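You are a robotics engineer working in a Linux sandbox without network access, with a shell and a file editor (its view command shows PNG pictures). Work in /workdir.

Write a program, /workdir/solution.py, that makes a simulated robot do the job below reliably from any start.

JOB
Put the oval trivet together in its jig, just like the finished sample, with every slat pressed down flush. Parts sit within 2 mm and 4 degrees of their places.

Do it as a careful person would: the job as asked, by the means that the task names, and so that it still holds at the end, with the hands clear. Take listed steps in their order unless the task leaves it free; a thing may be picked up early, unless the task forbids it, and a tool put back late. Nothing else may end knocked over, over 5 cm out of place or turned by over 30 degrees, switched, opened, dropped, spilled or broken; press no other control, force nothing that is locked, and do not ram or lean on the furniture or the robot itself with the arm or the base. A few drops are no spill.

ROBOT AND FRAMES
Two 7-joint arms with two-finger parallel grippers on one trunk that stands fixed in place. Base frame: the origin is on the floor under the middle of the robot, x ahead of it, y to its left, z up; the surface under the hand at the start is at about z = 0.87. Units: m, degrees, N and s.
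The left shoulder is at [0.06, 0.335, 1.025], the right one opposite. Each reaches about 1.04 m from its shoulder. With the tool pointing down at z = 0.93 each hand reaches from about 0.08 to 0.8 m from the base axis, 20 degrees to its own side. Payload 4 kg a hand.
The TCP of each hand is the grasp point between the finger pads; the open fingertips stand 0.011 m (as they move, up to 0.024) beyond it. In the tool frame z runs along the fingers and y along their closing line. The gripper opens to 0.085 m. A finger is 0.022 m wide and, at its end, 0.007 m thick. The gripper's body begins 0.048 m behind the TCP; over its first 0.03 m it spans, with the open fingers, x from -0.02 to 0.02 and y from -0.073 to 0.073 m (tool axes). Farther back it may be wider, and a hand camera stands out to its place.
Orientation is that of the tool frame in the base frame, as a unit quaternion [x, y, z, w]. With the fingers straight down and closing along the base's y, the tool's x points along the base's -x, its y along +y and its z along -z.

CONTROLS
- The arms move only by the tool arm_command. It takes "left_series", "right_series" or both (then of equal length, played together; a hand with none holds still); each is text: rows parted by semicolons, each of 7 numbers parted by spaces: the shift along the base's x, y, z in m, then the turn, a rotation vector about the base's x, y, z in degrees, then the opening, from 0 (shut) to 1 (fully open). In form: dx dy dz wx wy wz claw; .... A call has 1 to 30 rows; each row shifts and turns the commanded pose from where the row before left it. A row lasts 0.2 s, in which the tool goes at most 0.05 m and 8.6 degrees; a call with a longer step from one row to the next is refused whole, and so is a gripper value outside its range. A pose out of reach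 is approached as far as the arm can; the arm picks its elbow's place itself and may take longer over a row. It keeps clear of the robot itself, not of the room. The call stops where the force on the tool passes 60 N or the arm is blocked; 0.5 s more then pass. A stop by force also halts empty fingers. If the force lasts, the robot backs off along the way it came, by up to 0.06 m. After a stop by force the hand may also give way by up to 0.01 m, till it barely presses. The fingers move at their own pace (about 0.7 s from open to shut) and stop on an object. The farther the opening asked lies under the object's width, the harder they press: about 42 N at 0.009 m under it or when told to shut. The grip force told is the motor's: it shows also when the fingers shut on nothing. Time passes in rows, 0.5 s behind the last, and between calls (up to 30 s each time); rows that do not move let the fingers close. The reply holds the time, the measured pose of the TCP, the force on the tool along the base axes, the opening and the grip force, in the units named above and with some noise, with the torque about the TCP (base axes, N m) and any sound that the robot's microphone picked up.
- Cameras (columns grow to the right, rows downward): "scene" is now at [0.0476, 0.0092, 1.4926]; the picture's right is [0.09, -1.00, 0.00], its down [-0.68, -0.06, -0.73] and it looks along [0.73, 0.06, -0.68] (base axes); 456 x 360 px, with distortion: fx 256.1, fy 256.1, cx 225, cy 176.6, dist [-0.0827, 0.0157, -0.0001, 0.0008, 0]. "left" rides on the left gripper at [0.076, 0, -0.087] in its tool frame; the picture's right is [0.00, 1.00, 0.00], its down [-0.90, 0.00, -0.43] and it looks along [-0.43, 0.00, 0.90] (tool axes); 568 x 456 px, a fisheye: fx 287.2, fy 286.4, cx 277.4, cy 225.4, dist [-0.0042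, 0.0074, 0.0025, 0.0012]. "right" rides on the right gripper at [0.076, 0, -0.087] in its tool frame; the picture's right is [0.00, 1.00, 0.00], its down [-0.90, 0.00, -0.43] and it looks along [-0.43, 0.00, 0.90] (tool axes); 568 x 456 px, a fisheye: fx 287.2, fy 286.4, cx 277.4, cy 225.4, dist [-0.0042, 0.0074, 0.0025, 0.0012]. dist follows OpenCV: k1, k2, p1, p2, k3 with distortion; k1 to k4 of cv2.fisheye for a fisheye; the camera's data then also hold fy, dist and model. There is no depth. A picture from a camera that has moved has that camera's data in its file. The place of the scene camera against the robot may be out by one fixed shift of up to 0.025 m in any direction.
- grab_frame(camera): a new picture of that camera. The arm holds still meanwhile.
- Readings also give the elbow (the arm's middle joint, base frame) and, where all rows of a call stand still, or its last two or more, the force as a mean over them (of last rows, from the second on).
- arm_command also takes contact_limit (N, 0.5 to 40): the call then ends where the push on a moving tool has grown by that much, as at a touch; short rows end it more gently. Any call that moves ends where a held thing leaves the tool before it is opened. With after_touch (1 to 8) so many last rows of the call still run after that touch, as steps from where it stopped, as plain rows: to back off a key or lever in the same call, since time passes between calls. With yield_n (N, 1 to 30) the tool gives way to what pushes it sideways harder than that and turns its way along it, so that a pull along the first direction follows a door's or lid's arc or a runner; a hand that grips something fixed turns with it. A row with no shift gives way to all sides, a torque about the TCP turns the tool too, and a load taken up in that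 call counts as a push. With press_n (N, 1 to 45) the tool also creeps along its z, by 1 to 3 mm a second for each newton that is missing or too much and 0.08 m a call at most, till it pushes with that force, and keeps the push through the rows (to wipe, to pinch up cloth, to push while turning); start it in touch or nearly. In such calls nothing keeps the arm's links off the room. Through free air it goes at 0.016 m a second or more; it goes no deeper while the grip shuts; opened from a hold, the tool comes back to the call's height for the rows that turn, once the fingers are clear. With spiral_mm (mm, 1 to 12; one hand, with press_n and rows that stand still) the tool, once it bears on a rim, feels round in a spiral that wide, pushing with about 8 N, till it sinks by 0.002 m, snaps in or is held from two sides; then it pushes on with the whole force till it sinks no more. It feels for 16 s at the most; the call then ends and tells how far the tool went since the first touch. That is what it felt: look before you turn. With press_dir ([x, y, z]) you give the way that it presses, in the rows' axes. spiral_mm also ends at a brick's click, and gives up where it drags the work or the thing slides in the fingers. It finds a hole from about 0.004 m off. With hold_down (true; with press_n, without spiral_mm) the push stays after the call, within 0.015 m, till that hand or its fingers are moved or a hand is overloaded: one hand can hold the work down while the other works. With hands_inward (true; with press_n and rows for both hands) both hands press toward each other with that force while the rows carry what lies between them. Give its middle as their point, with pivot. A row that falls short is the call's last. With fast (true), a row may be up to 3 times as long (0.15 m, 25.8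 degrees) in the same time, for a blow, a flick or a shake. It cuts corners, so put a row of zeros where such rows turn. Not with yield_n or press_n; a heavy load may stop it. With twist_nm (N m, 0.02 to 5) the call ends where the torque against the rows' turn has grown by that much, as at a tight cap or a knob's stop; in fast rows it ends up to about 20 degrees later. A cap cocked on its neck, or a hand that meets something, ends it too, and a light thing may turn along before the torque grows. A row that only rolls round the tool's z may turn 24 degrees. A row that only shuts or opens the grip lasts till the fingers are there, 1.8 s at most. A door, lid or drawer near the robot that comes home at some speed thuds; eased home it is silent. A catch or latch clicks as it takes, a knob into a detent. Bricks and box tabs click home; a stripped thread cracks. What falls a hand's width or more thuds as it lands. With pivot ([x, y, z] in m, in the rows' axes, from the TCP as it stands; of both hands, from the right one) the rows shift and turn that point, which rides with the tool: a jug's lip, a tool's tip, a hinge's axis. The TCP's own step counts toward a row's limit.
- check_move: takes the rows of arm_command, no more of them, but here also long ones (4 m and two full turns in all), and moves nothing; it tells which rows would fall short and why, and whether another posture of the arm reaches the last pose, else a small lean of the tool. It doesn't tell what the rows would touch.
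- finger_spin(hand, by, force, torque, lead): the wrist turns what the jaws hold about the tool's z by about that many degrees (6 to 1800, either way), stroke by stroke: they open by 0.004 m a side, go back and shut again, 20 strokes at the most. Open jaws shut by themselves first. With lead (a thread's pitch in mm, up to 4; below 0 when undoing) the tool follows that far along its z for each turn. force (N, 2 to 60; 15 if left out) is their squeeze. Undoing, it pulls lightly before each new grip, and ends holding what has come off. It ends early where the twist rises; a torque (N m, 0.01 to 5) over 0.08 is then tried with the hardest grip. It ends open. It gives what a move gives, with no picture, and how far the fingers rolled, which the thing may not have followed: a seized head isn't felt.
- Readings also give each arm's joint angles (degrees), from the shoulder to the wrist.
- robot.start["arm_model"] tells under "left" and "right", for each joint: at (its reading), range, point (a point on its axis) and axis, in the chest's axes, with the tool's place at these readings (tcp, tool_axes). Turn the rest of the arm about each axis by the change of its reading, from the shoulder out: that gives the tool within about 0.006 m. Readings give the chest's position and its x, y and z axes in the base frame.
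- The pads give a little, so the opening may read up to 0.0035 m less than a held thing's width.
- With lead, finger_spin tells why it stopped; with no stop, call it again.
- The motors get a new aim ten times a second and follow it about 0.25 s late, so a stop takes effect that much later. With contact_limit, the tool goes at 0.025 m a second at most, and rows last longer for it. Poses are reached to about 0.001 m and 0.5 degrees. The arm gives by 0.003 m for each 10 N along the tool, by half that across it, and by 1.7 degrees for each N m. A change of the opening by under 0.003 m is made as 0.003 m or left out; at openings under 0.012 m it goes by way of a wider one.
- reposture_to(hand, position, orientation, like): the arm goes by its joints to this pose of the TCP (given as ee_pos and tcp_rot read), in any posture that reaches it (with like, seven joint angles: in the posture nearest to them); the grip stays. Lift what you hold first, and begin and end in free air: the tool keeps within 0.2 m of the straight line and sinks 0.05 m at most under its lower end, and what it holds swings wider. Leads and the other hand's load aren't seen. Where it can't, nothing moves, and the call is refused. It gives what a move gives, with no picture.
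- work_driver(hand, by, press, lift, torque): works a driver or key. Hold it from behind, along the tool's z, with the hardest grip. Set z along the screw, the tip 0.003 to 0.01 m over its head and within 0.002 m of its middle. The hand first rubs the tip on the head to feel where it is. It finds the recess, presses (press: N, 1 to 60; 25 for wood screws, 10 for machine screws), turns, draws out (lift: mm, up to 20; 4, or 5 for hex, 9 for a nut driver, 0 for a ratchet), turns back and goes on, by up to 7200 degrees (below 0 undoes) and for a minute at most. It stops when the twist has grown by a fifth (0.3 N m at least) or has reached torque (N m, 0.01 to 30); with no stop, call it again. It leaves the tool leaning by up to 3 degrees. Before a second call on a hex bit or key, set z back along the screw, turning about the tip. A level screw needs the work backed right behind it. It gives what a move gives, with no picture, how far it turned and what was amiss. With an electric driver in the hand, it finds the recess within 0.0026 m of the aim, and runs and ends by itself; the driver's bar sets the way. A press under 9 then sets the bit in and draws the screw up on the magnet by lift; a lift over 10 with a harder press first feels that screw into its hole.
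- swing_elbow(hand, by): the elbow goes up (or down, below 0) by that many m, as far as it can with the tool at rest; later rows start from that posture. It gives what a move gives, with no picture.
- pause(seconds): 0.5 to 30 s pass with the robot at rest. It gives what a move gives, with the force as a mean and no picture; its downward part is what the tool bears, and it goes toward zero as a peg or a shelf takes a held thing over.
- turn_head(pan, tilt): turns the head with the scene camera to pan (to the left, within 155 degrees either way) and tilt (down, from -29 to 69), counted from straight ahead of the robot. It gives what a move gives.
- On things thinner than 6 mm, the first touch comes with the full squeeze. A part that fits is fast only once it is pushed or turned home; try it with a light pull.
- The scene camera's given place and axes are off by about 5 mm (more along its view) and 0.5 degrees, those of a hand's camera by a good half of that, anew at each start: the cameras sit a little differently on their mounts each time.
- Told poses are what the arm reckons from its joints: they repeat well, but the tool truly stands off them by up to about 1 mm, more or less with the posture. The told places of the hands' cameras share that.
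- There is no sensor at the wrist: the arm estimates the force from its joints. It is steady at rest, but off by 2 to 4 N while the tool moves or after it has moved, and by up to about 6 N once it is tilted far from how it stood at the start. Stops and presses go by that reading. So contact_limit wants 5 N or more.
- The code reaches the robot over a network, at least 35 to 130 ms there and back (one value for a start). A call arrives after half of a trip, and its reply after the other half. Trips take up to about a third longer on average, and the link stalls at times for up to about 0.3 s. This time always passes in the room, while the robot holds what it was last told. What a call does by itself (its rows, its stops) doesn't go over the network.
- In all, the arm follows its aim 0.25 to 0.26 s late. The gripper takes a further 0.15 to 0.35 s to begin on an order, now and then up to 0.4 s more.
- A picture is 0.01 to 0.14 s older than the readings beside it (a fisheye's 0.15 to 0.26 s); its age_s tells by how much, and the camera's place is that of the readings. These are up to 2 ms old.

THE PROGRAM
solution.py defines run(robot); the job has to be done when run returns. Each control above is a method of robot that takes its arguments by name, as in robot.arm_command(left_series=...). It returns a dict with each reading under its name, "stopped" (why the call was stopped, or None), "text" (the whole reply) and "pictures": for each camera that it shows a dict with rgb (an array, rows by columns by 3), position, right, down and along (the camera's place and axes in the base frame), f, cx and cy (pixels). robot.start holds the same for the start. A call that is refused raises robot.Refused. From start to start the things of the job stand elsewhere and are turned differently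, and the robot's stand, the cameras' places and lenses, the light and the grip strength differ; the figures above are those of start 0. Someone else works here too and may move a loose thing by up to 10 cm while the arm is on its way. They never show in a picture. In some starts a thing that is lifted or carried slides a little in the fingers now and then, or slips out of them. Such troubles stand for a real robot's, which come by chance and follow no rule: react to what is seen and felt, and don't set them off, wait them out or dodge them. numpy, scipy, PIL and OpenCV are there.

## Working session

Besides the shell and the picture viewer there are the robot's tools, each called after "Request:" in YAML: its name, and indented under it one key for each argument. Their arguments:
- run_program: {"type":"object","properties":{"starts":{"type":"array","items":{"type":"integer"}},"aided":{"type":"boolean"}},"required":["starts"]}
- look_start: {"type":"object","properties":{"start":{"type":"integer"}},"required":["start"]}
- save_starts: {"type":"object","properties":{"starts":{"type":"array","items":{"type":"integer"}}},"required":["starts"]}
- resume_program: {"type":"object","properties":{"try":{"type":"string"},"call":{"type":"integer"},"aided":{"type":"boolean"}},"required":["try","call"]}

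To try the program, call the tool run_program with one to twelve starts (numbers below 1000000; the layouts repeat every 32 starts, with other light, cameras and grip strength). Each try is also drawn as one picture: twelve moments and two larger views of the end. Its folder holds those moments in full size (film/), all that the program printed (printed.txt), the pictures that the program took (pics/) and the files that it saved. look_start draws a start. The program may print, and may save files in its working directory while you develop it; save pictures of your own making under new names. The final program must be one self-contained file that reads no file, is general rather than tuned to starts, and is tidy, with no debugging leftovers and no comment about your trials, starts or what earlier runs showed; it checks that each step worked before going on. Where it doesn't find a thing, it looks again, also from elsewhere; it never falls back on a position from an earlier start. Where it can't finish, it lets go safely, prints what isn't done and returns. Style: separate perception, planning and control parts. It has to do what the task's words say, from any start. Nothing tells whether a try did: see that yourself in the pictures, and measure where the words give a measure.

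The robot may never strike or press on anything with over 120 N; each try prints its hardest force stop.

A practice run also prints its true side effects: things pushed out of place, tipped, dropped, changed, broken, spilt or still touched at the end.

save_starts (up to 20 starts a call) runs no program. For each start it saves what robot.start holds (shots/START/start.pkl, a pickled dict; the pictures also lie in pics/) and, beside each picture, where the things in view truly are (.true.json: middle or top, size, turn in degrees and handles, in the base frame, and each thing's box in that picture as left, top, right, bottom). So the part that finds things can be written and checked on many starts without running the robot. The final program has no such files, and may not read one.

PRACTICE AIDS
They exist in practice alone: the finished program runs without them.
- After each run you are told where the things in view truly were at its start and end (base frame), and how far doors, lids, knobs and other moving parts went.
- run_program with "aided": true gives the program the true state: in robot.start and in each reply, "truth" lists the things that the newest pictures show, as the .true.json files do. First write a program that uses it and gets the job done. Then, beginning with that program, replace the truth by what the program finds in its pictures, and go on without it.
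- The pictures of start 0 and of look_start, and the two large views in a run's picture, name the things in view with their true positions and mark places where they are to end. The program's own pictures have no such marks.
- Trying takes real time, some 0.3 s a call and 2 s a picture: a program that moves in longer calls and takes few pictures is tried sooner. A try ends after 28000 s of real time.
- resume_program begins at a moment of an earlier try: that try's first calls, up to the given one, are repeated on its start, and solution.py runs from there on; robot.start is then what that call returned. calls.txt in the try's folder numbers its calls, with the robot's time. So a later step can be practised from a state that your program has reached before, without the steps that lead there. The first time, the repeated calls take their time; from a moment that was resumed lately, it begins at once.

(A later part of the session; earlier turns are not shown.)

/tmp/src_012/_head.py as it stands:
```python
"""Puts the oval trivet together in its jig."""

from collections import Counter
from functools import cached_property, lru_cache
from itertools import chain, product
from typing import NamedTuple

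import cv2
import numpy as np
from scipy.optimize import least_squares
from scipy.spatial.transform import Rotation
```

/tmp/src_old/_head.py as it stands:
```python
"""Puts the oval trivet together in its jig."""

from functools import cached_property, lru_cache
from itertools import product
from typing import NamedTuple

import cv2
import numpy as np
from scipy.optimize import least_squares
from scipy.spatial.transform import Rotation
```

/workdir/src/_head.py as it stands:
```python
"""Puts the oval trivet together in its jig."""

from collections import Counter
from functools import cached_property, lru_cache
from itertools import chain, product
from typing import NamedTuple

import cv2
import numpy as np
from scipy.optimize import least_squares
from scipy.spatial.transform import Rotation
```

```bash
cd /workdir; ls; wc -l src/*; cat build.sh
```

```text
build.sh
dev
pics
runs
shots
solution.py
src
start0
v
   11 src/_head.py
   88 src/a_geometry.py
  191 src/b_parts.py
  158 src/c_fitting.py
  254 src/d_finding.py
   97 src/e_bench.py
  364 src/f_planning.py
  122 src/g_arm.py
  352 src/h_job.py
 1637 total
#!/bin/bash
# usage: build.sh [extra files...]   -> solution.py (and dev/lib.py without extras)
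cd /workdir
{ cat src/_head.py; for f in src/[a-z]_*.py; do echo; echo; cat $f; done; } > dev/lib.py
{ cat dev/lib.py; for f in "$@"; do echo; echo; cat $f; done; } > solution.py
```

```bash
cd /workdir; cat src/h_job.py
```

```text
# ======================================================================
# Control: the job
# ======================================================================

FLUSH = 1.5 * MM
MOST_STEPS = 70


class Hold:
    """A slat in a hand. `pose` is that of the frame `stance`, within the slat's own, to which the grip refers."""

    def __init__(self, arm, kind, pose, stance):
        self.arm, self.kind, self.stance = arm, kind, stance
        self.quarters = Slat(kind, inverse(stance)).quarters
        self.width = cross_section(self.quarters)[0]
        self.in_hand = inverse(arm.pose) @ pose

    pose = property(lambda self: self.arm.pose @ self.in_hand)
    slat = property(lambda self: Slat(self.kind, self.pose @ inverse(self.stance)))

    def tool_for(self, pose):
        return pose @ inverse(self.in_hand)

    def depth(self):
        """How far the fingers reach down the slat's sides."""
        return HEIGHT / 2 - carry(inverse(self.in_hand), [-FINGER_WIDTH / 2, 0.0, fingertip(WIDTH)])[2]

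    def is_firm(self):
        return abs(self.arm.opening + 1 * MM - self.width) < 3.5 * MM

    def check(self):
        if not self.is_firm():
            raise Mishap(f"the {self.kind.name} slat is not between the fingers")


class Job:
    def __init__(self, robot):
        link = Link(robot)
        self.arms = {hand: Arm(link, hand) for hand in ("right", "left")}
        self.bench = self.planner = self.hold = self.trouble_spot = None
        self.doubts, self.searches = Counter(), Counter()
        self.checked = False

    # ---- Getting about

    def park(self, arm):
        pose = parking_pose(arm.reach)
        if apart(arm.pose, pose) > 20 * MM:
            way = self.planner.way(arm.hand, arm.pose, pose, TRAVEL_Z) if self.planner else []
            arm.fly(*way, pose, within=10 * MM)

    def call_up(self, hand):
        """The arm of that hand, with the other one out of its way."""
        for other in self.arms.values():
            if other.hand != hand:
                self.park(other)
        return self.arms[hand]

    def travel(self, arm, target, opening, height=TRAVEL_Z, within=2.5 * MM):
        arm.wanted_opening = opening
        arm.fly(*self.planner.way(arm.hand, arm.pose, target, height), target, within=within)

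    def look_from(self, arm, poses):
        pictures = []
        for pose in poses:
            arm.wanted_opening = FULL_OPENING
            arm.fly(pose, within=30 * MM)
            pictures.append(arm.look())
        return pictures

    # ---- Looking

    def set_up(self):
        """Finds the jig, and measures on it how each hand's camera sits."""
        for attempt in range(3):
            jig = find_jig([self.look_from(arm, [overview(arm.reach, attempt)])[0] for arm in self.arms.values()], JIG)
            if jig is None:
                continue
            found = {}
            for hand in self.arms:
                arm = self.call_up(hand)
                views = calibration_views(arm.reach, jig, attempt * np.array([-0.015, 0.0, 0.015]))
                found[hand] = calibrate(self.look_from(arm, views), jig, CAMERA_MOUNT)
            if all(found.values()):
                self.bench = Bench(level_jig(found["right"][1]))
                self.planner = Planner(self.bench, {hand: arm.reach for hand, arm in self.arms.items()})
                for hand, (mount, jig) in found.items():
                    arm = self.arms[hand]
                    arm.mount, arm.base, arm.calibrated = mount, self.bench.jig @ inverse(jig), True
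                return
            self.park(self.arms["left"])
        raise Mishap("the jig was not found")

    def survey(self, centre, thorough):
        arm = self.call_up("left" if centre[1] > 0.0 else "right")
        views = survey_views(arm.reach, centre)
        self.travel(arm, views[0], arm.wanted_opening, within=30 * MM)
        self.bench.take_in(self.look_from(arm, views), centre, thorough)

    def search(self):
        """Looks for the missing slats: first where the trouble was, then all over the bench."""
        places = [(0.0, 0.33), (0.0, -0.33), (0.0, 0.0), (-0.2, 0.15), (-0.2, -0.15), (0.08, 0.45), (0.08, -0.45)]
        places = [carry(self.bench.layout, [x, y, 0.0])[:2] for x, y in places]
        if self.trouble_spot is not None:
            places = [self.trouble_spot] + sorted(places, key=lambda place: np.linalg.norm(place - self.trouble_spot))
        for place in places:
            if self.bench.missing():
                self.survey(place, thorough=self.trouble_spot is not None or bool(self.searches))
        self.searches.update(list(self.bench.missing()))

    def find_jig_again(self):
        arm = self.call_up("left" if self.bench.jig[1, 3] > 0.0 else "right")
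        views = survey_views(arm.reach, self.bench.jig[:2, 3])
        self.travel(arm, views[0], arm.wanted_opening, within=30 * MM)
        jig = find_jig(self.look_from(arm, views), self.bench.assembly)
        if jig is not None:
            self.bench.jig = jig

    # ---- Handling a slat

    def pick(self, pick):
        arm, slat = self.call_up(pick.hand), pick.slat
        self.trouble_spot = slat.pose[:2, 3]
        self.planner.failures[pick.key] += 1
        self.travel(arm, arm.reach.nearest(raised(pick.tool, 42 * MM), 2 * MM), pick.opening, within=4 * MM)
        there = self.bench.confirm(slat, arm.look(), lenient=self.doubts[slat.kind] > 0)
        self.doubts[slat.kind] = 0 if there else 1
        self.bench.forget(slat)
        if not there:
            raise Mishap(f"the {slat.kind.name} slat is not where it was")
        arm.go(pick.frame @ moved(z=22 * MM) @ pick.grip.tool, step=16 * MM, within=1.5 * MM)
        arm.go(pick.tool, step=5 * MM, within=1.2 * MM, contact_limit=12)
        self.hold = Hold(arm, slat.kind, pick.frame, pick.stance)
        arm.set_opening(0.0)
        self.hold.check()
        self.planner.failures[pick.key] -= 1
        arm.rise(max(CARRY_Z - slat.pose[2, 3], 30 * MM))
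        self.hold.check()

    def carry_to(self, frame):
        hold = self.hold
        target = hold.arm.reach.nearest(hold.tool_for(frame), 2 * MM)
        self.travel(hold.arm, target, 0.0, target[2, 3])
        hold.check()

    def turn_over(self):
        """Hands a slat that is not upright to the other hand, which grips it a quarter turn further round."""
        hold, giver = self.hold, self.hold.arm
        plan = self.planner.handover(giver.hand, hold.kind, hold.stance, inverse(hold.in_hand))
        if plan is None:
            return
        self.carry_to(plan.frame)
        taker, frames = self.arms[plan.taker], {giver: hold.pose, self.arms[plan.taker]: hold.pose @ plan.turn}
        tool, idle = frames[taker] @ plan.grip.tool, taker
        try:
            self.travel(taker, frames[taker] @ STAND_OFF @ plan.grip.tool, HEIGHT + 18 * MM)
            taker.go(frames[taker] @ moved(z=25 * MM) @ plan.grip.tool, step=16 * MM)
            hold.check()
            taker.go(tool, step=5 * MM, within=1.2 * MM, contact_limit=10)
            taken = Hold(taker, hold.kind, frames[taker], hold.stance @ plan.turn)
            taker.set_opening(0.0)
            taken.check()
            self.hold, idle = taken, giver
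        finally:
            idle.set_opening(HEIGHT + 18 * MM)
            frame, pose = frames[idle], inverse(frames[idle]) @ idle.pose
            idle.go(frame @ moved(z=25 * MM) @ pose, frame @ STAND_OFF @ pose, step=16 * MM, within=20 * MM)
            self.park(idle)
        self.hold.check()

    def line_up(self, slot, flip, height, within):
        """Sights the held slat and the jig in one picture, and brings the slat over its slot."""
        hold, picture = self.hold, self.hold.arm.look()
        seen = sight_held(hold.kind, hold.pose, picture)
        if seen is not None:
            hold.in_hand = inverse(hold.arm.pose) @ seen
        if seen is None or hold.depth() < 6 * MM:
            raise Mishap(f"the {hold.kind.name} slat has slid in the fingers")
        jig = self.bench.sight_jig(picture, [(hold.kind.shape, seen)])
        if jig is None:
            self.doubts["jig"] += 1
            raise Mishap("the jig is not where it was")
        goal = jig @ slot.pose @ flip
        hold.arm.go(hold.tool_for(raised(goal, height)), step=5 * MM, within=within, contact_limit=12)
        hold.check()
        return goal

    def insert(self, slot, flip):
        """Feels the held slat into its slot, till it is guided at both ends."""
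        hold, arm, hover = self.hold, self.hold.arm, hover_height(slot.kind)
        rim = HEIGHT / 2 if slot.kind.upper else POCKET["height"]
        self.line_up(slot, flip, hover + 3 * MM, 1.5 * MM)
        for radius in (2, 3):
            goal = self.line_up(slot, flip, hover, 0.8 * MM)
            arm.follow([hold.tool_for(raised(goal, rim + 1 * MM))], 4 * MM, contact_limit=6)
            for attempt in range(4):
                if attempt:
                    arm.feel_around(radius)
                for force in (12, 24):
                    arm.press(force)
                height = hold.pose[2, 3] - goal[2, 3]
                arm.ease_off()
                hold.check()
                if height < (0.36 if attempt < 2 else 0.6) * rim:
                    return
            arm.go(hold.tool_for(raised(goal, hover)), step=4 * MM)
        raise Mishap(f"the {slot.kind.name} slat does not go into its slot")

    def let_go(self):
        arm, slat = self.hold.arm, self.hold.slat
        arm.set_opening(self.hold.width + 9 * MM)
        self.hold, self.trouble_spot = None, slat.pose[:2, 3]
        arm.rise(32 * MM)
        return slat

    def set_down(self):
        """Puts the held slat on a free spot of the table."""
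        hold = self.hold
        spot = self.planner.spot_for(hold.arm.hand, hold.kind, hold.quarters, inverse(hold.in_hand))
        if spot is None:
            spot = Slat(hold.kind, hold.pose).laid_flat()
        self.carry_to(raised(spot, CARRY_Z - spot[2, 3]))
        if not hold.arm.follow([hold.tool_for(raised(spot, 18 * MM))], 5 * MM, contact_limit=8):
            hold.arm.follow([hold.tool_for(raised(spot, -12 * MM))], 3 * MM, contact_limit=6)
        hold.check()
        hold.arm.ease_off()
        slat = self.let_go()
        self.bench.loose.append(Slat(slat.kind, Slat(slat.kind, raised(slat.pose, spot[2, 3] - slat.pose[2, 3])).laid_flat()))

    def press_spot(self, arm, pose, hover, most):
        """Presses on a slat's top, harder step by step; gives its height over flush at first and at last.

        While the slat stands well proud the force stays under `most`, because it may give way all at once.
        """
        top = PLATE_Z + HEIGHT
        self.travel(arm, raised(pose, hover), 0.0, pose[2, 3] + hover + 10 * MM)
        arm.press(9, rows=10)
        first = height = arm.fingertip_height - top
        for force in (18, 26, 34, 42):
            if (height < FLUSH and force != 26) or (height > 3.5 * MM and force > most):
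                continue
            arm.press(force)
            height = arm.fingertip_height - top
        arm.ease_off()
        return first, height

    def press_home(self, arm, slot):
        """Presses a slat down with shut fingertips at both ends; gives the heights at which they stay."""
        poses = self.planner.presses(arm.hand, slot, arm.pose)
        heights = [np.inf, np.inf]
        for most in (18, 34, 34):
            for end in sorted((0, 1), key=lambda end: -heights[end]):
                if heights[end] > FLUSH:
                    heights[end] = self.press_spot(arm, poses[end], 14 * MM, most)[1]
        arm.rise(22 * MM)
        return heights

    def carry_out(self, transfer):
        self.pick(transfer.pick)
        slot = transfer.slot
        if slot is None:
            if self.hold.quarters:
                self.turn_over()
            return self.set_down()
        arm, place = self.hold.arm, self.bench.place_of(slot)
        self.carry_to(raised(transfer.goal, CARRY_Z - place[2, 3]))
        self.insert(slot, inverse(place) @ transfer.goal)
        self.let_go()
        front, rear = self.press_home(arm, slot)
        if max(front, rear) > FLUSH + 1 * MM:
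            pitch = np.degrees((rear - front) / (2 * press_distance(slot.kind)))
            pose = raised(self.bench.place_of(slot), (front + rear) / 2) @ turned("y", pitch)
            self.bench.loose.append(Slat(slot.kind, pose))
            raise Mishap(f"the {slot.kind.name} slat does not go down flush")
        self.bench.filled.append(slot)
        print(f"The {slot.kind.name} slat is in ({len(self.bench.filled)} of {len(SLOTS)}).")

    def check_trivet(self):
        """Presses every upper slat once more, since one may rise as the next goes in; True if none gave way."""
        arm, settled = self.call_up("right"), True
        for count, slot in enumerate(sorted(UPPER_SLOTS, key=lambda slot: slot.pose[1, 3])):
            for pose in self.planner.presses(arm.hand, slot, arm.pose)[::(-1) ** count]:
                first, last = self.press_spot(arm, pose, 8 * MM, 34)
                settled &= first - last < 0.9 * MM and last < FLUSH + 0.5 * MM
        arm.rise(22 * MM)
        return settled

    def recover(self):
        """Gets the hands empty and clear after a mishap."""
        hold = self.hold
        for arm in self.arms.values():
            arm.ease_off()
        if hold and hold.is_firm():
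            hold.arm.rise(max(CARRY_Z - hold.pose[2, 3], 0.0))
            self.set_down()
        elif hold:
            self.let_go()
        if self.doubts.pop("jig", 0):
            self.find_jig_again()

    # ---- The whole job

    def step(self):
        """Does the next thing; False when nothing is left that can be done."""
        if not self.bench.open_slots():
            self.checked = any(self.check_trivet() for _ in range(4))
            return False
        if any(self.searches[kind] < 1 for kind in self.bench.missing()):
            self.search()
        if transfer := self.planner.next_transfer():
            self.carry_out(transfer)
            return True
        self.doubts["stuck"] += 1
        if self.doubts["stuck"] > 2:
            return False
        self.bench.loose, self.planner.failures = [], Counter()
        self.searches = Counter(again=1)
        return True

    def work(self):
        self.set_up()
        upset = False
        for _ in range(MOST_STEPS):
            try:
                if upset:
                    self.recover()
                upset = False
                if not self.step():
                    return
            except Mishap as mishap:
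                print(f"Trouble: {mishap}.")
                upset = True

    def stand_clear(self):
        if self.hold:
            self.recover()
        for arm in self.arms.values():
            self.park(arm)


def run(robot):
    job = Job(robot)
    for stage in (job.work, job.stand_clear):
        try:
            stage()
        except Mishap as mishap:
            print(f"Stopped: {mishap}.")
    left = job.bench.open_slots() if job.bench else SLOTS
    if left:
        print("Not done. These slats are not in the jig: " + ", ".join(slot.kind.name for slot in left) + ".")
    else:
        print("The trivet is together." if job.checked else "All slats are in the jig, but not all of them feel flush.")
```

```bash
cd /workdir; cat src/g_arm.py; cat src/f_planning.py
```

```text
# ======================================================================
# Control: the robot and its arms
# ======================================================================

CAMERA_MOUNT = moved(76 * MM, 0.0, -87 * MM) @ turned("z", 90) @ turned("x", -25.5)
SAG_PER_NEWTON = 0.7 * MM


class Mishap(Exception):
    """A step did not work out."""


class Link:
    """The robot and its newest readings."""

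    def __init__(self, robot):
        self.robot, self.state = robot, dict(robot.start)

    def call(self, control, **arguments):
        try:
            reply = getattr(self.robot, control)(**arguments)
        except self.robot.Refused as refusal:
            raise Mishap(f"the robot refused a call: {refusal}") from refusal
        self.state.update(reply)
        return reply


class Arm:
    """Moves one hand and takes its pictures. All poses are in the bench's frame."""

    def __init__(self, link, hand):
        self.link, self.hand = link, hand
        self.reach = Reach(link.state, hand)
        self.base, self.mount, self.calibrated = np.eye(4), CAMERA_MOUNT, False
        self.wanted_opening = FULL_OPENING

    def reading(self, name):
        return self.link.state[f"{self.hand}_{name}"]

    opening = property(lambda self: float(self.reading("opening")))
    load = property(lambda self: float(self.reading("ft_force")[2]))
    fingertip_height = property(lambda self: carry(self.pose, [-FINGER_WIDTH / 2, 0.0, fingertip(0.0)])[2])

    @property
    def pose(self):
        return self.base @ rigid(Rotation.from_quat(self.reading("tcp_rot")).as_matrix(), self.reading("ee_pos"))

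    def play(self, poses, rest, **options):
        """Sends one row for each pose and `rest` still ones; gives why the robot stopped early, if it did."""
        rows, last = [], self.pose
        for pose in poses:
            turn = Rotation.from_matrix(pose[:3, :3] @ last[:3, :3].T).as_rotvec(degrees=True)
            rows.append(np.r_[(pose[:3, 3] - last[:3, 3]) @ self.base[:3, :3], turn @ self.base[:3, :3]])
            last = pose
        rows += [np.zeros(6)] * rest
        claw = min(self.wanted_opening / FULL_OPENING, 1.0)
        for first in range(0, len(rows), 30):
            series = "; ".join(" ".join(f"{value:.5f}" for value in (*row, claw)) for row in rows[first:first + 30])
            if stopped := self.link.call("arm_command", **{f"{self.hand}_series": series}, **options).get("stopped"):
                return stopped
        return None

    def follow(self, waypoints, step=40 * MM, **options):
        poses, last, wrist_joint = [], self.pose, self.reading("joint angles")[6]
        for waypoint in waypoints:
            if apart(last, waypoint) > 1 * MM or waypoint is waypoints[-1]:
                poses += self.reach.path(last, waypoint, step, wrist_joint)
                last, wrist_joint = waypoint, 0.0
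        return self.play(poses, 2, **options)

    def go(self, *waypoints, step=40 * MM, within=2.5 * MM, **options):
        """Goes through the waypoints, works off what friction leaves, and checks that the tool got there."""
        target = waypoints[-1]
        for _ in range(3):
            if stopped := self.follow(waypoints, step, **options):
                raise Mishap(f"the {self.hand} arm was stopped: {stopped}")
            if apart(self.pose, target) < within:
                return
            waypoints = [target]
        if apart(self.pose, target) > within + 3 * MM:
            raise Mishap(f"the {self.hand} arm fell short of its pose")

    def fly(self, *waypoints, within=2.5 * MM):
        """Goes a longer way through free air, with the elbow kept from sticking out beside the robot."""
        x, y, _ = self.reading("elbow") - self.reach.shoulder
        if self.reach.side * y > 0.09 and x < 0.2:
            self.link.call("swing_elbow", hand=self.hand, by=0.08)
        self.go(*waypoints, within=within)

    def rise(self, height):
        """Goes straight up, and then toward the robot where the arm's reach asks for it."""
        top = raised(self.pose, height)
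        self.go(raised(self.pose, min(height, 20 * MM)), self.reach.nearest(top, 1 * MM), step=16 * MM, within=6 * MM)

    def set_opening(self, opening):
        self.wanted_opening = opening
        self.play([], 3)

    def press(self, force, rows=7):
        """Presses straight down and gives way sideways, since the loaded arm would otherwise push outward."""
        self.play([], rows, press_n=force, press_dir=list(-UP), yield_n=3)

    def feel_around(self, radius):
        """Presses down in a widening spiral till the work sinks."""
        self.play([], 7, press_n=16, press_dir=list(-self.give()), spiral_mm=radius)

    def give(self):
        """The direction in which the arm gives under an upward push."""
        return unit(UP + 0.15 * self.reach.outward(self.pose))

    def ease_off(self):
        """Takes the push off again after a press."""
        if self.load > 4.0:
            self.play([moved(*(self.give() * (self.load - 2.0) * SAG_PER_NEWTON * share)) @ self.pose
                       for share in (0.5, 1.0)], 1)

    def look(self):
        picture = Picture(self.link.call("grab_frame", camera=self.hand)["pictures"][self.hand])
        picture.tool = rigid(picture.pose[:3, :3] @ CAMERA_MOUNT[:3, :3].T, self.reading("ee_pos"))
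        picture.pose = self.base @ picture.tool @ self.mount
        picture.mask_gripper(self.mount, self.opening, 4 if self.calibrated else 12)
        return picture
# ======================================================================
# Planning: reach, paths and grasps
# ======================================================================

FINGERS_DOWN = turned("x", 180)
HALF_TURN = turned("z", 180)
TRAVEL_Z = PLATE_Z + 75 * MM
CARRY_Z = PLATE_Z + 60 * MM
STAND_OFF = moved(-30 * MM, 0.0, 65 * MM)
DETOUR = 4.0


def raised(pose, height):
    return moved(z=height) @ pose


def hover_height(kind):
    """How far over its place a slat is clear of what it will slide into."""
    return 28 * MM if kind.upper else 15 * MM


def press_distance(kind):
    """How far from its middle a slat is pressed down: near its ends, but not beyond what it rests on."""
    return kind.notches[-1] if kind.upper else kind.teeth[-2].mean()


def tool_pose(position, bearing, lean=0.0):
    """Fingers down with the camera on the side of `bearing`, then tipped toward it by `lean`."""
    return moved(*position) @ turned("z", bearing) @ FINGERS_DOWN @ turned("y", lean)


class Reach:
    """What one arm can reach with its elbow up, and how its tool has to turn on the way."""

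    def __init__(self, state, hand):
        model = state["arm_model"][hand]
        points = np.array(model["point"])
        self.side = 1.0 if hand == "left" else -1.0
        self.shoulder = np.array(state["chest position"]) + points[1] @ np.array(state["chest axes"])
        self.upper_arm = np.linalg.norm(points[3] - points[1])
        self.forearm = np.linalg.norm(points[5] - points[3])
        self.hand_length = np.linalg.norm(np.array(model["tcp"]) - points[5])

    def span(self, pose):
        """From the shoulder to the wrist."""
        return pose[:3, 3] - self.hand_length * pose[:3, 2] - self.shoulder

    def outward(self, pose):
        """The level direction from the shoulder to the tool."""
        return unit((pose[:3, 3] - self.shoulder) * [1, 1, 0])

    def azimuth(self, pose):
        span = self.span(pose)
        return np.degrees(np.arctan2(span[1], span[0]))

    def twist(self, pose, wrist_joint=0.0):
        """How far the camera's side is turned from the arm's direction, which the last joint has to do."""
        near = -self.side * wrist_joint
        return near + wrap(np.degrees(np.arctan2(pose[1, 1], pose[0, 1])) + 90.0 - self.azimuth(pose) - near)

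    def slack(self, pose):
        """How far (m) the pose lies inside the arm's comfortable reach."""
        span = self.span(pose)
        distance, ahead = np.linalg.norm(span), unit(span)
        stretch = 0.984 * (self.upper_arm + self.forearm) - distance
        along = (distance ** 2 + self.upper_arm ** 2 - self.forearm ** 2) / (2 * distance)
        elbow = along * ahead + np.sqrt(max(self.upper_arm ** 2 - along ** 2, 0.0)) * unit(UP - ahead[2] * ahead)
        bend = np.degrees(np.arccos(np.clip(unit(span - elbow) @ pose[:3, 2], -1, 1)))
        return min(stretch, distance - 0.3, np.hypot(*span[:2]) - 0.17, elbow[:2] @ unit(span[:2]) - 0.055,
                   (112.0 - bend) * 2 * MM, (155.0 - abs(self.twist(pose))) * 2 * MM)

    def nearest(self, pose, slack=15 * MM):
        """The pose, shifted toward the middle of the arm's range till it is well within reach."""
        way, best = unit(([0.45, 0.0, 0.0] - self.span(pose)) * [1, 1, 0]), pose
        for step in range(60):
            shifted = moved(*(way * step * 4 * MM)) @ pose
            if self.slack(shifted) > slack:
                return shifted
            best = max(best, shifted, key=self.slack)
        return best

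    def path(self, start, end, step, wrist_joint=0.0, turn=7.5):
        """Poses along the straight way from one pose to another, never past the last joint's stop."""
        swing = self.twist(end) + self.azimuth(end) - self.twist(start, wrist_joint) - self.azimuth(start)
        tip = Rotation.from_matrix(start[:3, :3].T @ (turned("z", -swing) @ end)[:3, :3]).as_rotvec()
        way = end[:3, 3] - start[:3, 3]
        rows = max(np.linalg.norm(way) / step, (abs(swing) + np.degrees(np.linalg.norm(tip))) / turn)
        weights = np.ones(max(1, int(np.ceil(rows))))
        if len(weights) > 2 and step > 10 * MM:
            weights = np.r_[0.5, weights[1:], 0.5]
        return [rigid((turned("z", share * swing) @ start)[:3, :3] @ Rotation.from_rotvec(share * tip).as_matrix(),
                      start[:3, 3] + share * way) for share in np.cumsum(weights) / weights.sum()]


def grip_pose(offset, top, depth, lean):
    """The tool in a slat's frame: the fingers' lowest edge lies `depth` under `top`, at x = `offset`."""
    pose = tool_pose((0.0, 0.0, 0.0), 0.0, lean)
    lowest = carry(pose, [-np.sign(lean) * FINGER_WIDTH / 2, 0.0, fingertip(WIDTH)])
    return moved(*(np.array([offset, 0.0, top - depth]) - lowest)) @ pose


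@lru_cache(None)
def gripper_points(opening):
    """Points all over the gripper's edges and round the wrist, in the tool frame."""
    points = [np.linspace(start, end, 2 + int(np.linalg.norm(end - start) / (7 * MM)))
              for hull in gripper_hulls(opening)
              for start, end in chain(zip(hull[::2], hull[1::2]), zip(hull, np.roll(hull, 2, axis=0)))]
    ring = np.array([(np.cos(angle), np.sin(angle), 0.0) for angle in np.radians(range(0, 360, 30))])
    points += [radius * ring + [x, 0.0, z] for x, z, radius in
               [(76 * MM, -87 * MM, 28 * MM), (0.0, -0.13, 45 * MM), (0.0, -0.22, 50 * MM), (0.0, -0.31, 65 * MM)]]
    return np.vstack(points)


class Grip(NamedTuple):
    """A way to hold a slat. `tool` is the tool's pose in the frame of the slat as it stands or lies."""
    cost: float
    tooth: float
    lean: float
    tool: np.ndarray


@lru_cache(None)
def grips_for(kind, quarters, to_seat):
    """The grips on a slat's teeth, the best first.

    With the fingers on a tooth of an upper slat, their corner comes down between two lower slats.
    A slat that has to be turned over is best held so that the other hand finds room in front.
    """
    teeth = kind.teeth.mean(axis=1)
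    depths = (9, 7) if quarters % 2 else (11, 8.5) if kind.upper else (15, 11, 8.5)
    grips = []
    for tooth, lean, depth in product(teeth[1:-1] if to_seat else teeth, (15, 25, 35, 45, 52, 58, 63), depths):
        offset = tooth - (45 - lean) * 0.35 * MM
        cost = (abs(lean - (32 if kind.upper and to_seat else 25)) / 20 + (depths[0] - depth) / 8
                + (abs(offset) / (45 * MM)) ** 2 * (1.0 if to_seat else 0.4) + bool(quarters and tooth > 0.0))
        grips.append(Grip(cost, tooth, lean, grip_pose(offset, cross_section(quarters)[1] / 2, depth * MM, lean)))
    return sorted(grips, key=lambda grip: grip.cost)


class Pick(NamedTuple):
    """How a hand takes a slat.

    `stance` is the upright frame, within the slat's own, to which `grip` refers. The hand comes
    in tipped sideways by `roll`, and the closing fingers tip the slat with it.
    """
    cost: float
    hand: str
    slat: Slat
    stance: np.ndarray
    roll: float
    grip: Grip
    opening: float

    frame = property(lambda self: self.slat.pose @ self.stance @ turned("x", self.roll))
    tool = property(lambda self: self.frame @ self.grip.tool)
    key = property(lambda self: (self.hand, self.slat.kind, self.grip.tooth, self.grip.lean))


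class Transfer(NamedTuple):
    """A pick, and where the frame of its grip is to end: in a slot, or on the table if `slot` is None."""
    cost: float
    pick: Pick
    goal: np.ndarray
    slot: Slot


class Handover(NamedTuple):
    """Where the giving hand brings the frame of its grip, and the `turn` from that frame to the taker's."""
    cost: float
    frame: np.ndarray
    taker: str
    turn: np.ndarray
    grip: Grip


class Planner:
    """Chooses the next slat, the hand and the grip, and the poses on the way."""

    def __init__(self, bench, reaches):
        self.bench, self.reaches = bench, reaches
        self.failures = Counter()

    def intrusion(self, tool, opening=30 * MM):
        """How deep the hand gets into the room kept for the sample and for what stands beside the boards."""
        x, y, z = carry(inverse(self.bench.layout) @ tool, gripper_points(opening)).T
        sample = np.minimum.reduce([x - 0.155 - 0.45 * np.maximum(z - 0.02, 0.0), 0.19 - np.abs(y - 0.04), 0.24 - z])
        beside = np.minimum.reduce([y - 0.6, x + 0.05, 0.17 - z])
        return max(sample.max(), beside.max(), 0.0)

    def strain(self, hand, tool, rise):
        """The cost of working at a tool pose and up to `rise` above it; infinite out of reach."""
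        reach = self.reaches[hand]
        slack, across = min(reach.slack(tool), reach.slack(raised(tool, rise))), -reach.side * tool[1, 3]
        if slack < 1 * MM or across > 0.3:
            return np.inf
        return max(12 * MM - slack, 0.0) / (15 * MM) + self.intrusion(tool) / (12 * MM) + max(across - 0.15, 0.0) / 0.2

    def clearance(self, points):
        """How far the points keep from the slats and the jig."""
        points = points[points[:, 2] < PLATE_Z + 60 * MM]
        blocks = [(slat.kind.block[None], slat.pose) for slat in self.bench.slats()] + [(JIG.boxes, self.bench.jig)]
        return min(distance_to(boxes, carry(inverse(pose), points)).min(initial=1.0) for boxes, pose in blocks)

    def best_pick(self, hand, slat, grip, limit):
        """The cheapest way under `limit` to get that grip on a slat, from either end and tipped sideways if need be."""
        best, width = None, cross_section(slat.quarters)[0]
        floor = slat.pose[2, 3] - cross_section(slat.quarters)[1] / 2 + (1 * MM if slat.quarters % 2 else RIB_HEIGHT)
        for roll, flip in product((0, 6, -6, 12, -12, 18, -18, 24, -24), (np.eye(4), HALF_TURN)):
            stance = turned("x", -90 * slat.quarters) @ flip
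            tool = slat.pose @ stance @ turned("x", roll) @ grip.tool
            base = grip.cost + abs(roll) / 14 + 1.5 * self.failures[hand, slat.kind, grip.tooth, grip.lean]
            base += self.strain(hand, tool, 22 * MM) if base < limit else 0.0
            for play, extra in ((14 * MM, 0.0), (20 * MM, 0.1), (7 * MM, 0.4)):
                if base + extra >= limit:
                    break
                points = carry(tool, gripper_points(width + play))
                gap = self.clearance(points)
                cost = base + extra + max(3.4 * MM - gap, 0.0) / (0.7 * MM)
                if points[:, 2].min() > floor and gap > 0.5 * MM and cost < limit:
                    best, limit = Pick(cost, hand, slat, stance, roll, grip, width + play), cost
        return best

    def best_transfer(self, slat, goals, slot=None, limit=12.0):
        """The cheapest way for one hand to bring a slat to one of the (cost, pose) goals."""
        best, rise = None, hover_height(slat.kind) if slot else 15 * MM
        for grip, hand in product(grips_for(slat.kind, slat.quarters, slot is not None), self.reaches):
            if grip.cost >= limit:
                break
            ends = [(cost, goal @ flip) for (cost, goal), flip in product(goals, (np.eye(4), HALF_TURN))]
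            ends = [(cost + self.strain(hand, goal @ grip.tool, rise), goal) for cost, goal in ends]
            pick = self.best_pick(hand, slat, grip, limit - min(cost for cost, _ in ends))
            for cost, goal in ends if pick else ():
                swing = self.reaches[hand].twist(goal @ grip.tool) - self.reaches[hand].twist(pick.tool)
                cost += pick.cost + abs(swing) / 200
                if cost < limit:
                    best, limit = Transfer(cost, pick, goal, slot), cost
        return best

    def free_spots(self, kind, quarters=0):
        """(cost, pose) for the free places on the table in front of the jig, where a slat can be set down."""
        spots = []
        for x, y in [(-0.16, 0.0)] + list(product((-0.21, -0.26), (0.0, 0.12, -0.12))):
            pose = self.bench.layout @ moved(x, y, TABLE_Z - PLATE_Z + cross_section(quarters)[1] / 2) @ turned("z", -90)
            if self.clearance(Slat(kind, pose).core()) > 36 * MM:
                spots.append((abs(x + 0.16) + abs(y), pose))
        return spots

    def lies_on_jig(self, slat):
        x, y, z = carry(inverse(self.bench.jig), slat.core()).T
        return bool(np.any((np.abs(x) < PLATE_SIZE[0] / 2) & (np.abs(y) < PLATE_SIZE[1] / 2) & (z > 0.0)))

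    def set_aside(self, slat):
        spots = self.free_spots(slat.kind, slat.quarters)
        return self.best_transfer(slat, spots) if spots else None

    def seat(self, slats, slot):
        """The cheapest way to bring one of the slats straight into a slot."""
        return cheapest(self.best_transfer(slat, [(0.0, self.bench.place_of(slot))], slot)
                        for slat in slats if slat.kind is slot.kind and slat.quarters == 0)

    def next_transfer(self):
        """What to move next: what lies on the jig, else a slat that goes straight in, else one by way of the table."""
        loose, open_slots = self.bench.loose, self.bench.open_slots()
        slots = [slot for slot in open_slots if slot.kind.upper == open_slots[0].kind.upper]
        if in_the_way := list(filter(self.lies_on_jig, loose)):
            ways = [self.seat(in_the_way, slot) for slot in slots] if len(in_the_way) == 1 else []
            if way := cheapest(ways + [as_detour(self.set_aside(slat)) for slat in in_the_way]):
                return way
        ways = []
        for slot in slots:
            ways.append(self.seat(loose, slot))
            if ways[-1] and ways[-1].cost < DETOUR:
                return ways[-1]
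        wanted = [slat for slat in loose if any(slat.kind is slot.kind for slot in slots)]
        ways += [as_detour(self.set_aside(slat)) for slat in wanted if slat.quarters or not self.is_aside(slat)]
        return cheapest(ways) or cheapest(self.set_aside(other) for other in loose if other not in wanted
                                          and any(other.gaps_to(slat).min() < 40 * MM for slat in wanted))

    def is_aside(self, slat):
        x, y, _ = carry(inverse(self.bench.layout), slat.pose[:3, 3])
        return x < -0.15 and abs(y) < 0.13 and abs(wrap(heading(slat.pose) - heading(self.bench.layout) - 90, 180.0)) < 10

    def spot_for(self, hand, kind, quarters, tool_in_stance):
        """Where a hand that holds a slat can set it down."""
        spots = [(cost + self.strain(hand, pose @ flip @ tool_in_stance, 15 * MM), pose @ flip)
                 for (cost, pose), flip in product(self.free_spots(kind, quarters), (np.eye(4), HALF_TURN))]
        cost, pose = min(spots, key=lambda spot: spot[0], default=(np.inf, None))
        return pose if np.isfinite(cost) else None

    def handover(self, giver, kind, stance, tool):
        """How the other hand takes over a slat a quarter turn nearer to upright; `tool` is the giver's, on the slat."""
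        taker, ways = next(hand for hand in self.reaches if hand != giver), []
        for sign in (1, -1):
            turn = turned("x", 90 * sign) @ HALF_TURN
            quarters = Slat(kind, inverse(stance @ turn)).quarters
            grip = next((grip for grip in grips_for(kind, quarters, False)
                         if grip.lean == 25 and -grip.tooth > tool[0, 3] + 60 * MM), None)
            if quarters == 2 or grip is None:
                continue
            for x, y, bearing, roll in product((0.38, 0.43, 0.48, 0.53), (0.0, 0.1, -0.1), (90, 70, 110), (45, 35, 55)):
                frame = moved(x, y, CARRY_Z) @ turned("z", -self.reaches[giver].side * bearing) @ turned("x", -sign * roll)
                cost = (self.strain(giver, frame @ tool, 20 * MM) + self.strain(taker, frame @ turn @ grip.tool, 0.0)
                        + self.strain(taker, frame @ turn @ STAND_OFF @ grip.tool, 0.0)
                        + abs(roll - 45) / 40 + abs(bearing - 90) / 80 + 2 * abs(y)
                        + max(x + 0.17 - self.bench.jig[0, 3], 0.0) / 0.05)
                ways.append(Handover(cost, frame, taker, turn, grip))
        return cheapest(way for way in ways if np.isfinite(way.cost))

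    def presses(self, hand, slot, now):
        """Tool poses in which shut fingertips touch a seated slat's top, one toward each end."""
        along = press_distance(slot.kind)
        spots = carry(self.bench.place_of(slot), [(end * along, 0.0, HEIGHT / 2) for end in (1, -1)])
        reach, ways = self.reaches[hand], []
        for bearing, lean in product(range(-120, 121, 15), (25, 35, 45)):
            poses = [moved(*spot) @ turned("z", bearing) @ grip_pose(0.0, 0.0, 0.0, lean) for spot in spots]
            cost = abs(reach.twist(poses[0]) - reach.twist(now)) / 120 + (lean - 25) / 25
            ways.append((cost + 2 * max(self.strain(hand, pose, 25 * MM) for pose in poses), poses))
        return min(ways, key=lambda way: way[0])[1]

    def way(self, hand, start, end, height):
        """Waypoints between two tool poses, at least at `height`; wide turns are made well short of the sample."""
        reach = self.reaches[hand]
        ends = [raised(pose, max(height - pose[2, 3], 0.0)) for pose in (start, end)]
        if abs(reach.twist(end) + reach.azimuth(end) - reach.twist(start) - reach.azimuth(start)) > 35.0:
            ends[1:1] = [moved(x=min(self.bench.layout[0, 3] - 0.02 - pose[0, 3], 0.0)) @ pose for pose in ends]
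        return [reach.nearest(pose, 2 * MM) for pose in ends]


def cheapest(ways):
    return min(filter(None, ways), key=lambda way: way.cost, default=None)


def as_detour(way):
    return way and way._replace(cost=way.cost + DETOUR)


def parking_pose(reach):
    return tool_pose((0.47, reach.side * 0.5, 1.0), 0, 5)


def overview(reach, attempt):
    """A pose from which a hand's camera sees the middle of the bench."""
    x, y, lean = ((0.56, 0.17, 20), (0.52, 0.13, 5), (0.62, 0.22, 25))[attempt]
    return reach.nearest(tool_pose((x, reach.side * y, 1.1), 0, lean))


def calibration_views(reach, jig, shift):
    """Poses that show the jig from near by, with the hand turned in many ways."""
    views = (((-0.04, 0.0, 0.09), 45, 25), ((-0.08, 0.04, 0.08), 0, 0), ((-0.06, 0.04, 0.11), 0, 25),
             ((-0.06, 0.1, 0.08), -90, 45), ((-0.04, 0.08, 0.09), -90, 25), ((-0.06, 0.06, 0.09), -135, 0))
    return [reach.nearest(tool_pose(jig[:3, 3] + np.array(at) * [1, reach.side, 1] + shift, reach.side * bearing, lean))
            for at, bearing, lean in views]


def survey_views(reach, centre):
    """Poses from which a hand's camera looks down on the surroundings of a place; near the robot it looks back."""
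    poses = []
    for x, y, z in ((-0.12, 0.0, 1.1), (-0.14, -0.085, 1.03), (-0.02, -0.085, 1.03), (-0.02, 0.085, 1.03),
                    (-0.14, 0.085, 1.03)):
        place = np.array([centre[0] + x, np.clip(centre[1] + reach.side * y, -0.58, 0.58), z])
        wishes = [tool_pose(place + [(25 - lean) * 2 * MM, 0.0, 0.0], 0, lean) for lean in (25, 12, 0)]
        ways = [(apart(wish, reach.nearest(wish)) + 0.01 * rank, reach.nearest(wish)) for rank, wish in enumerate(wishes)]
        poses.append(min(ways, key=lambda way: way[0])[1])
    return poses
```

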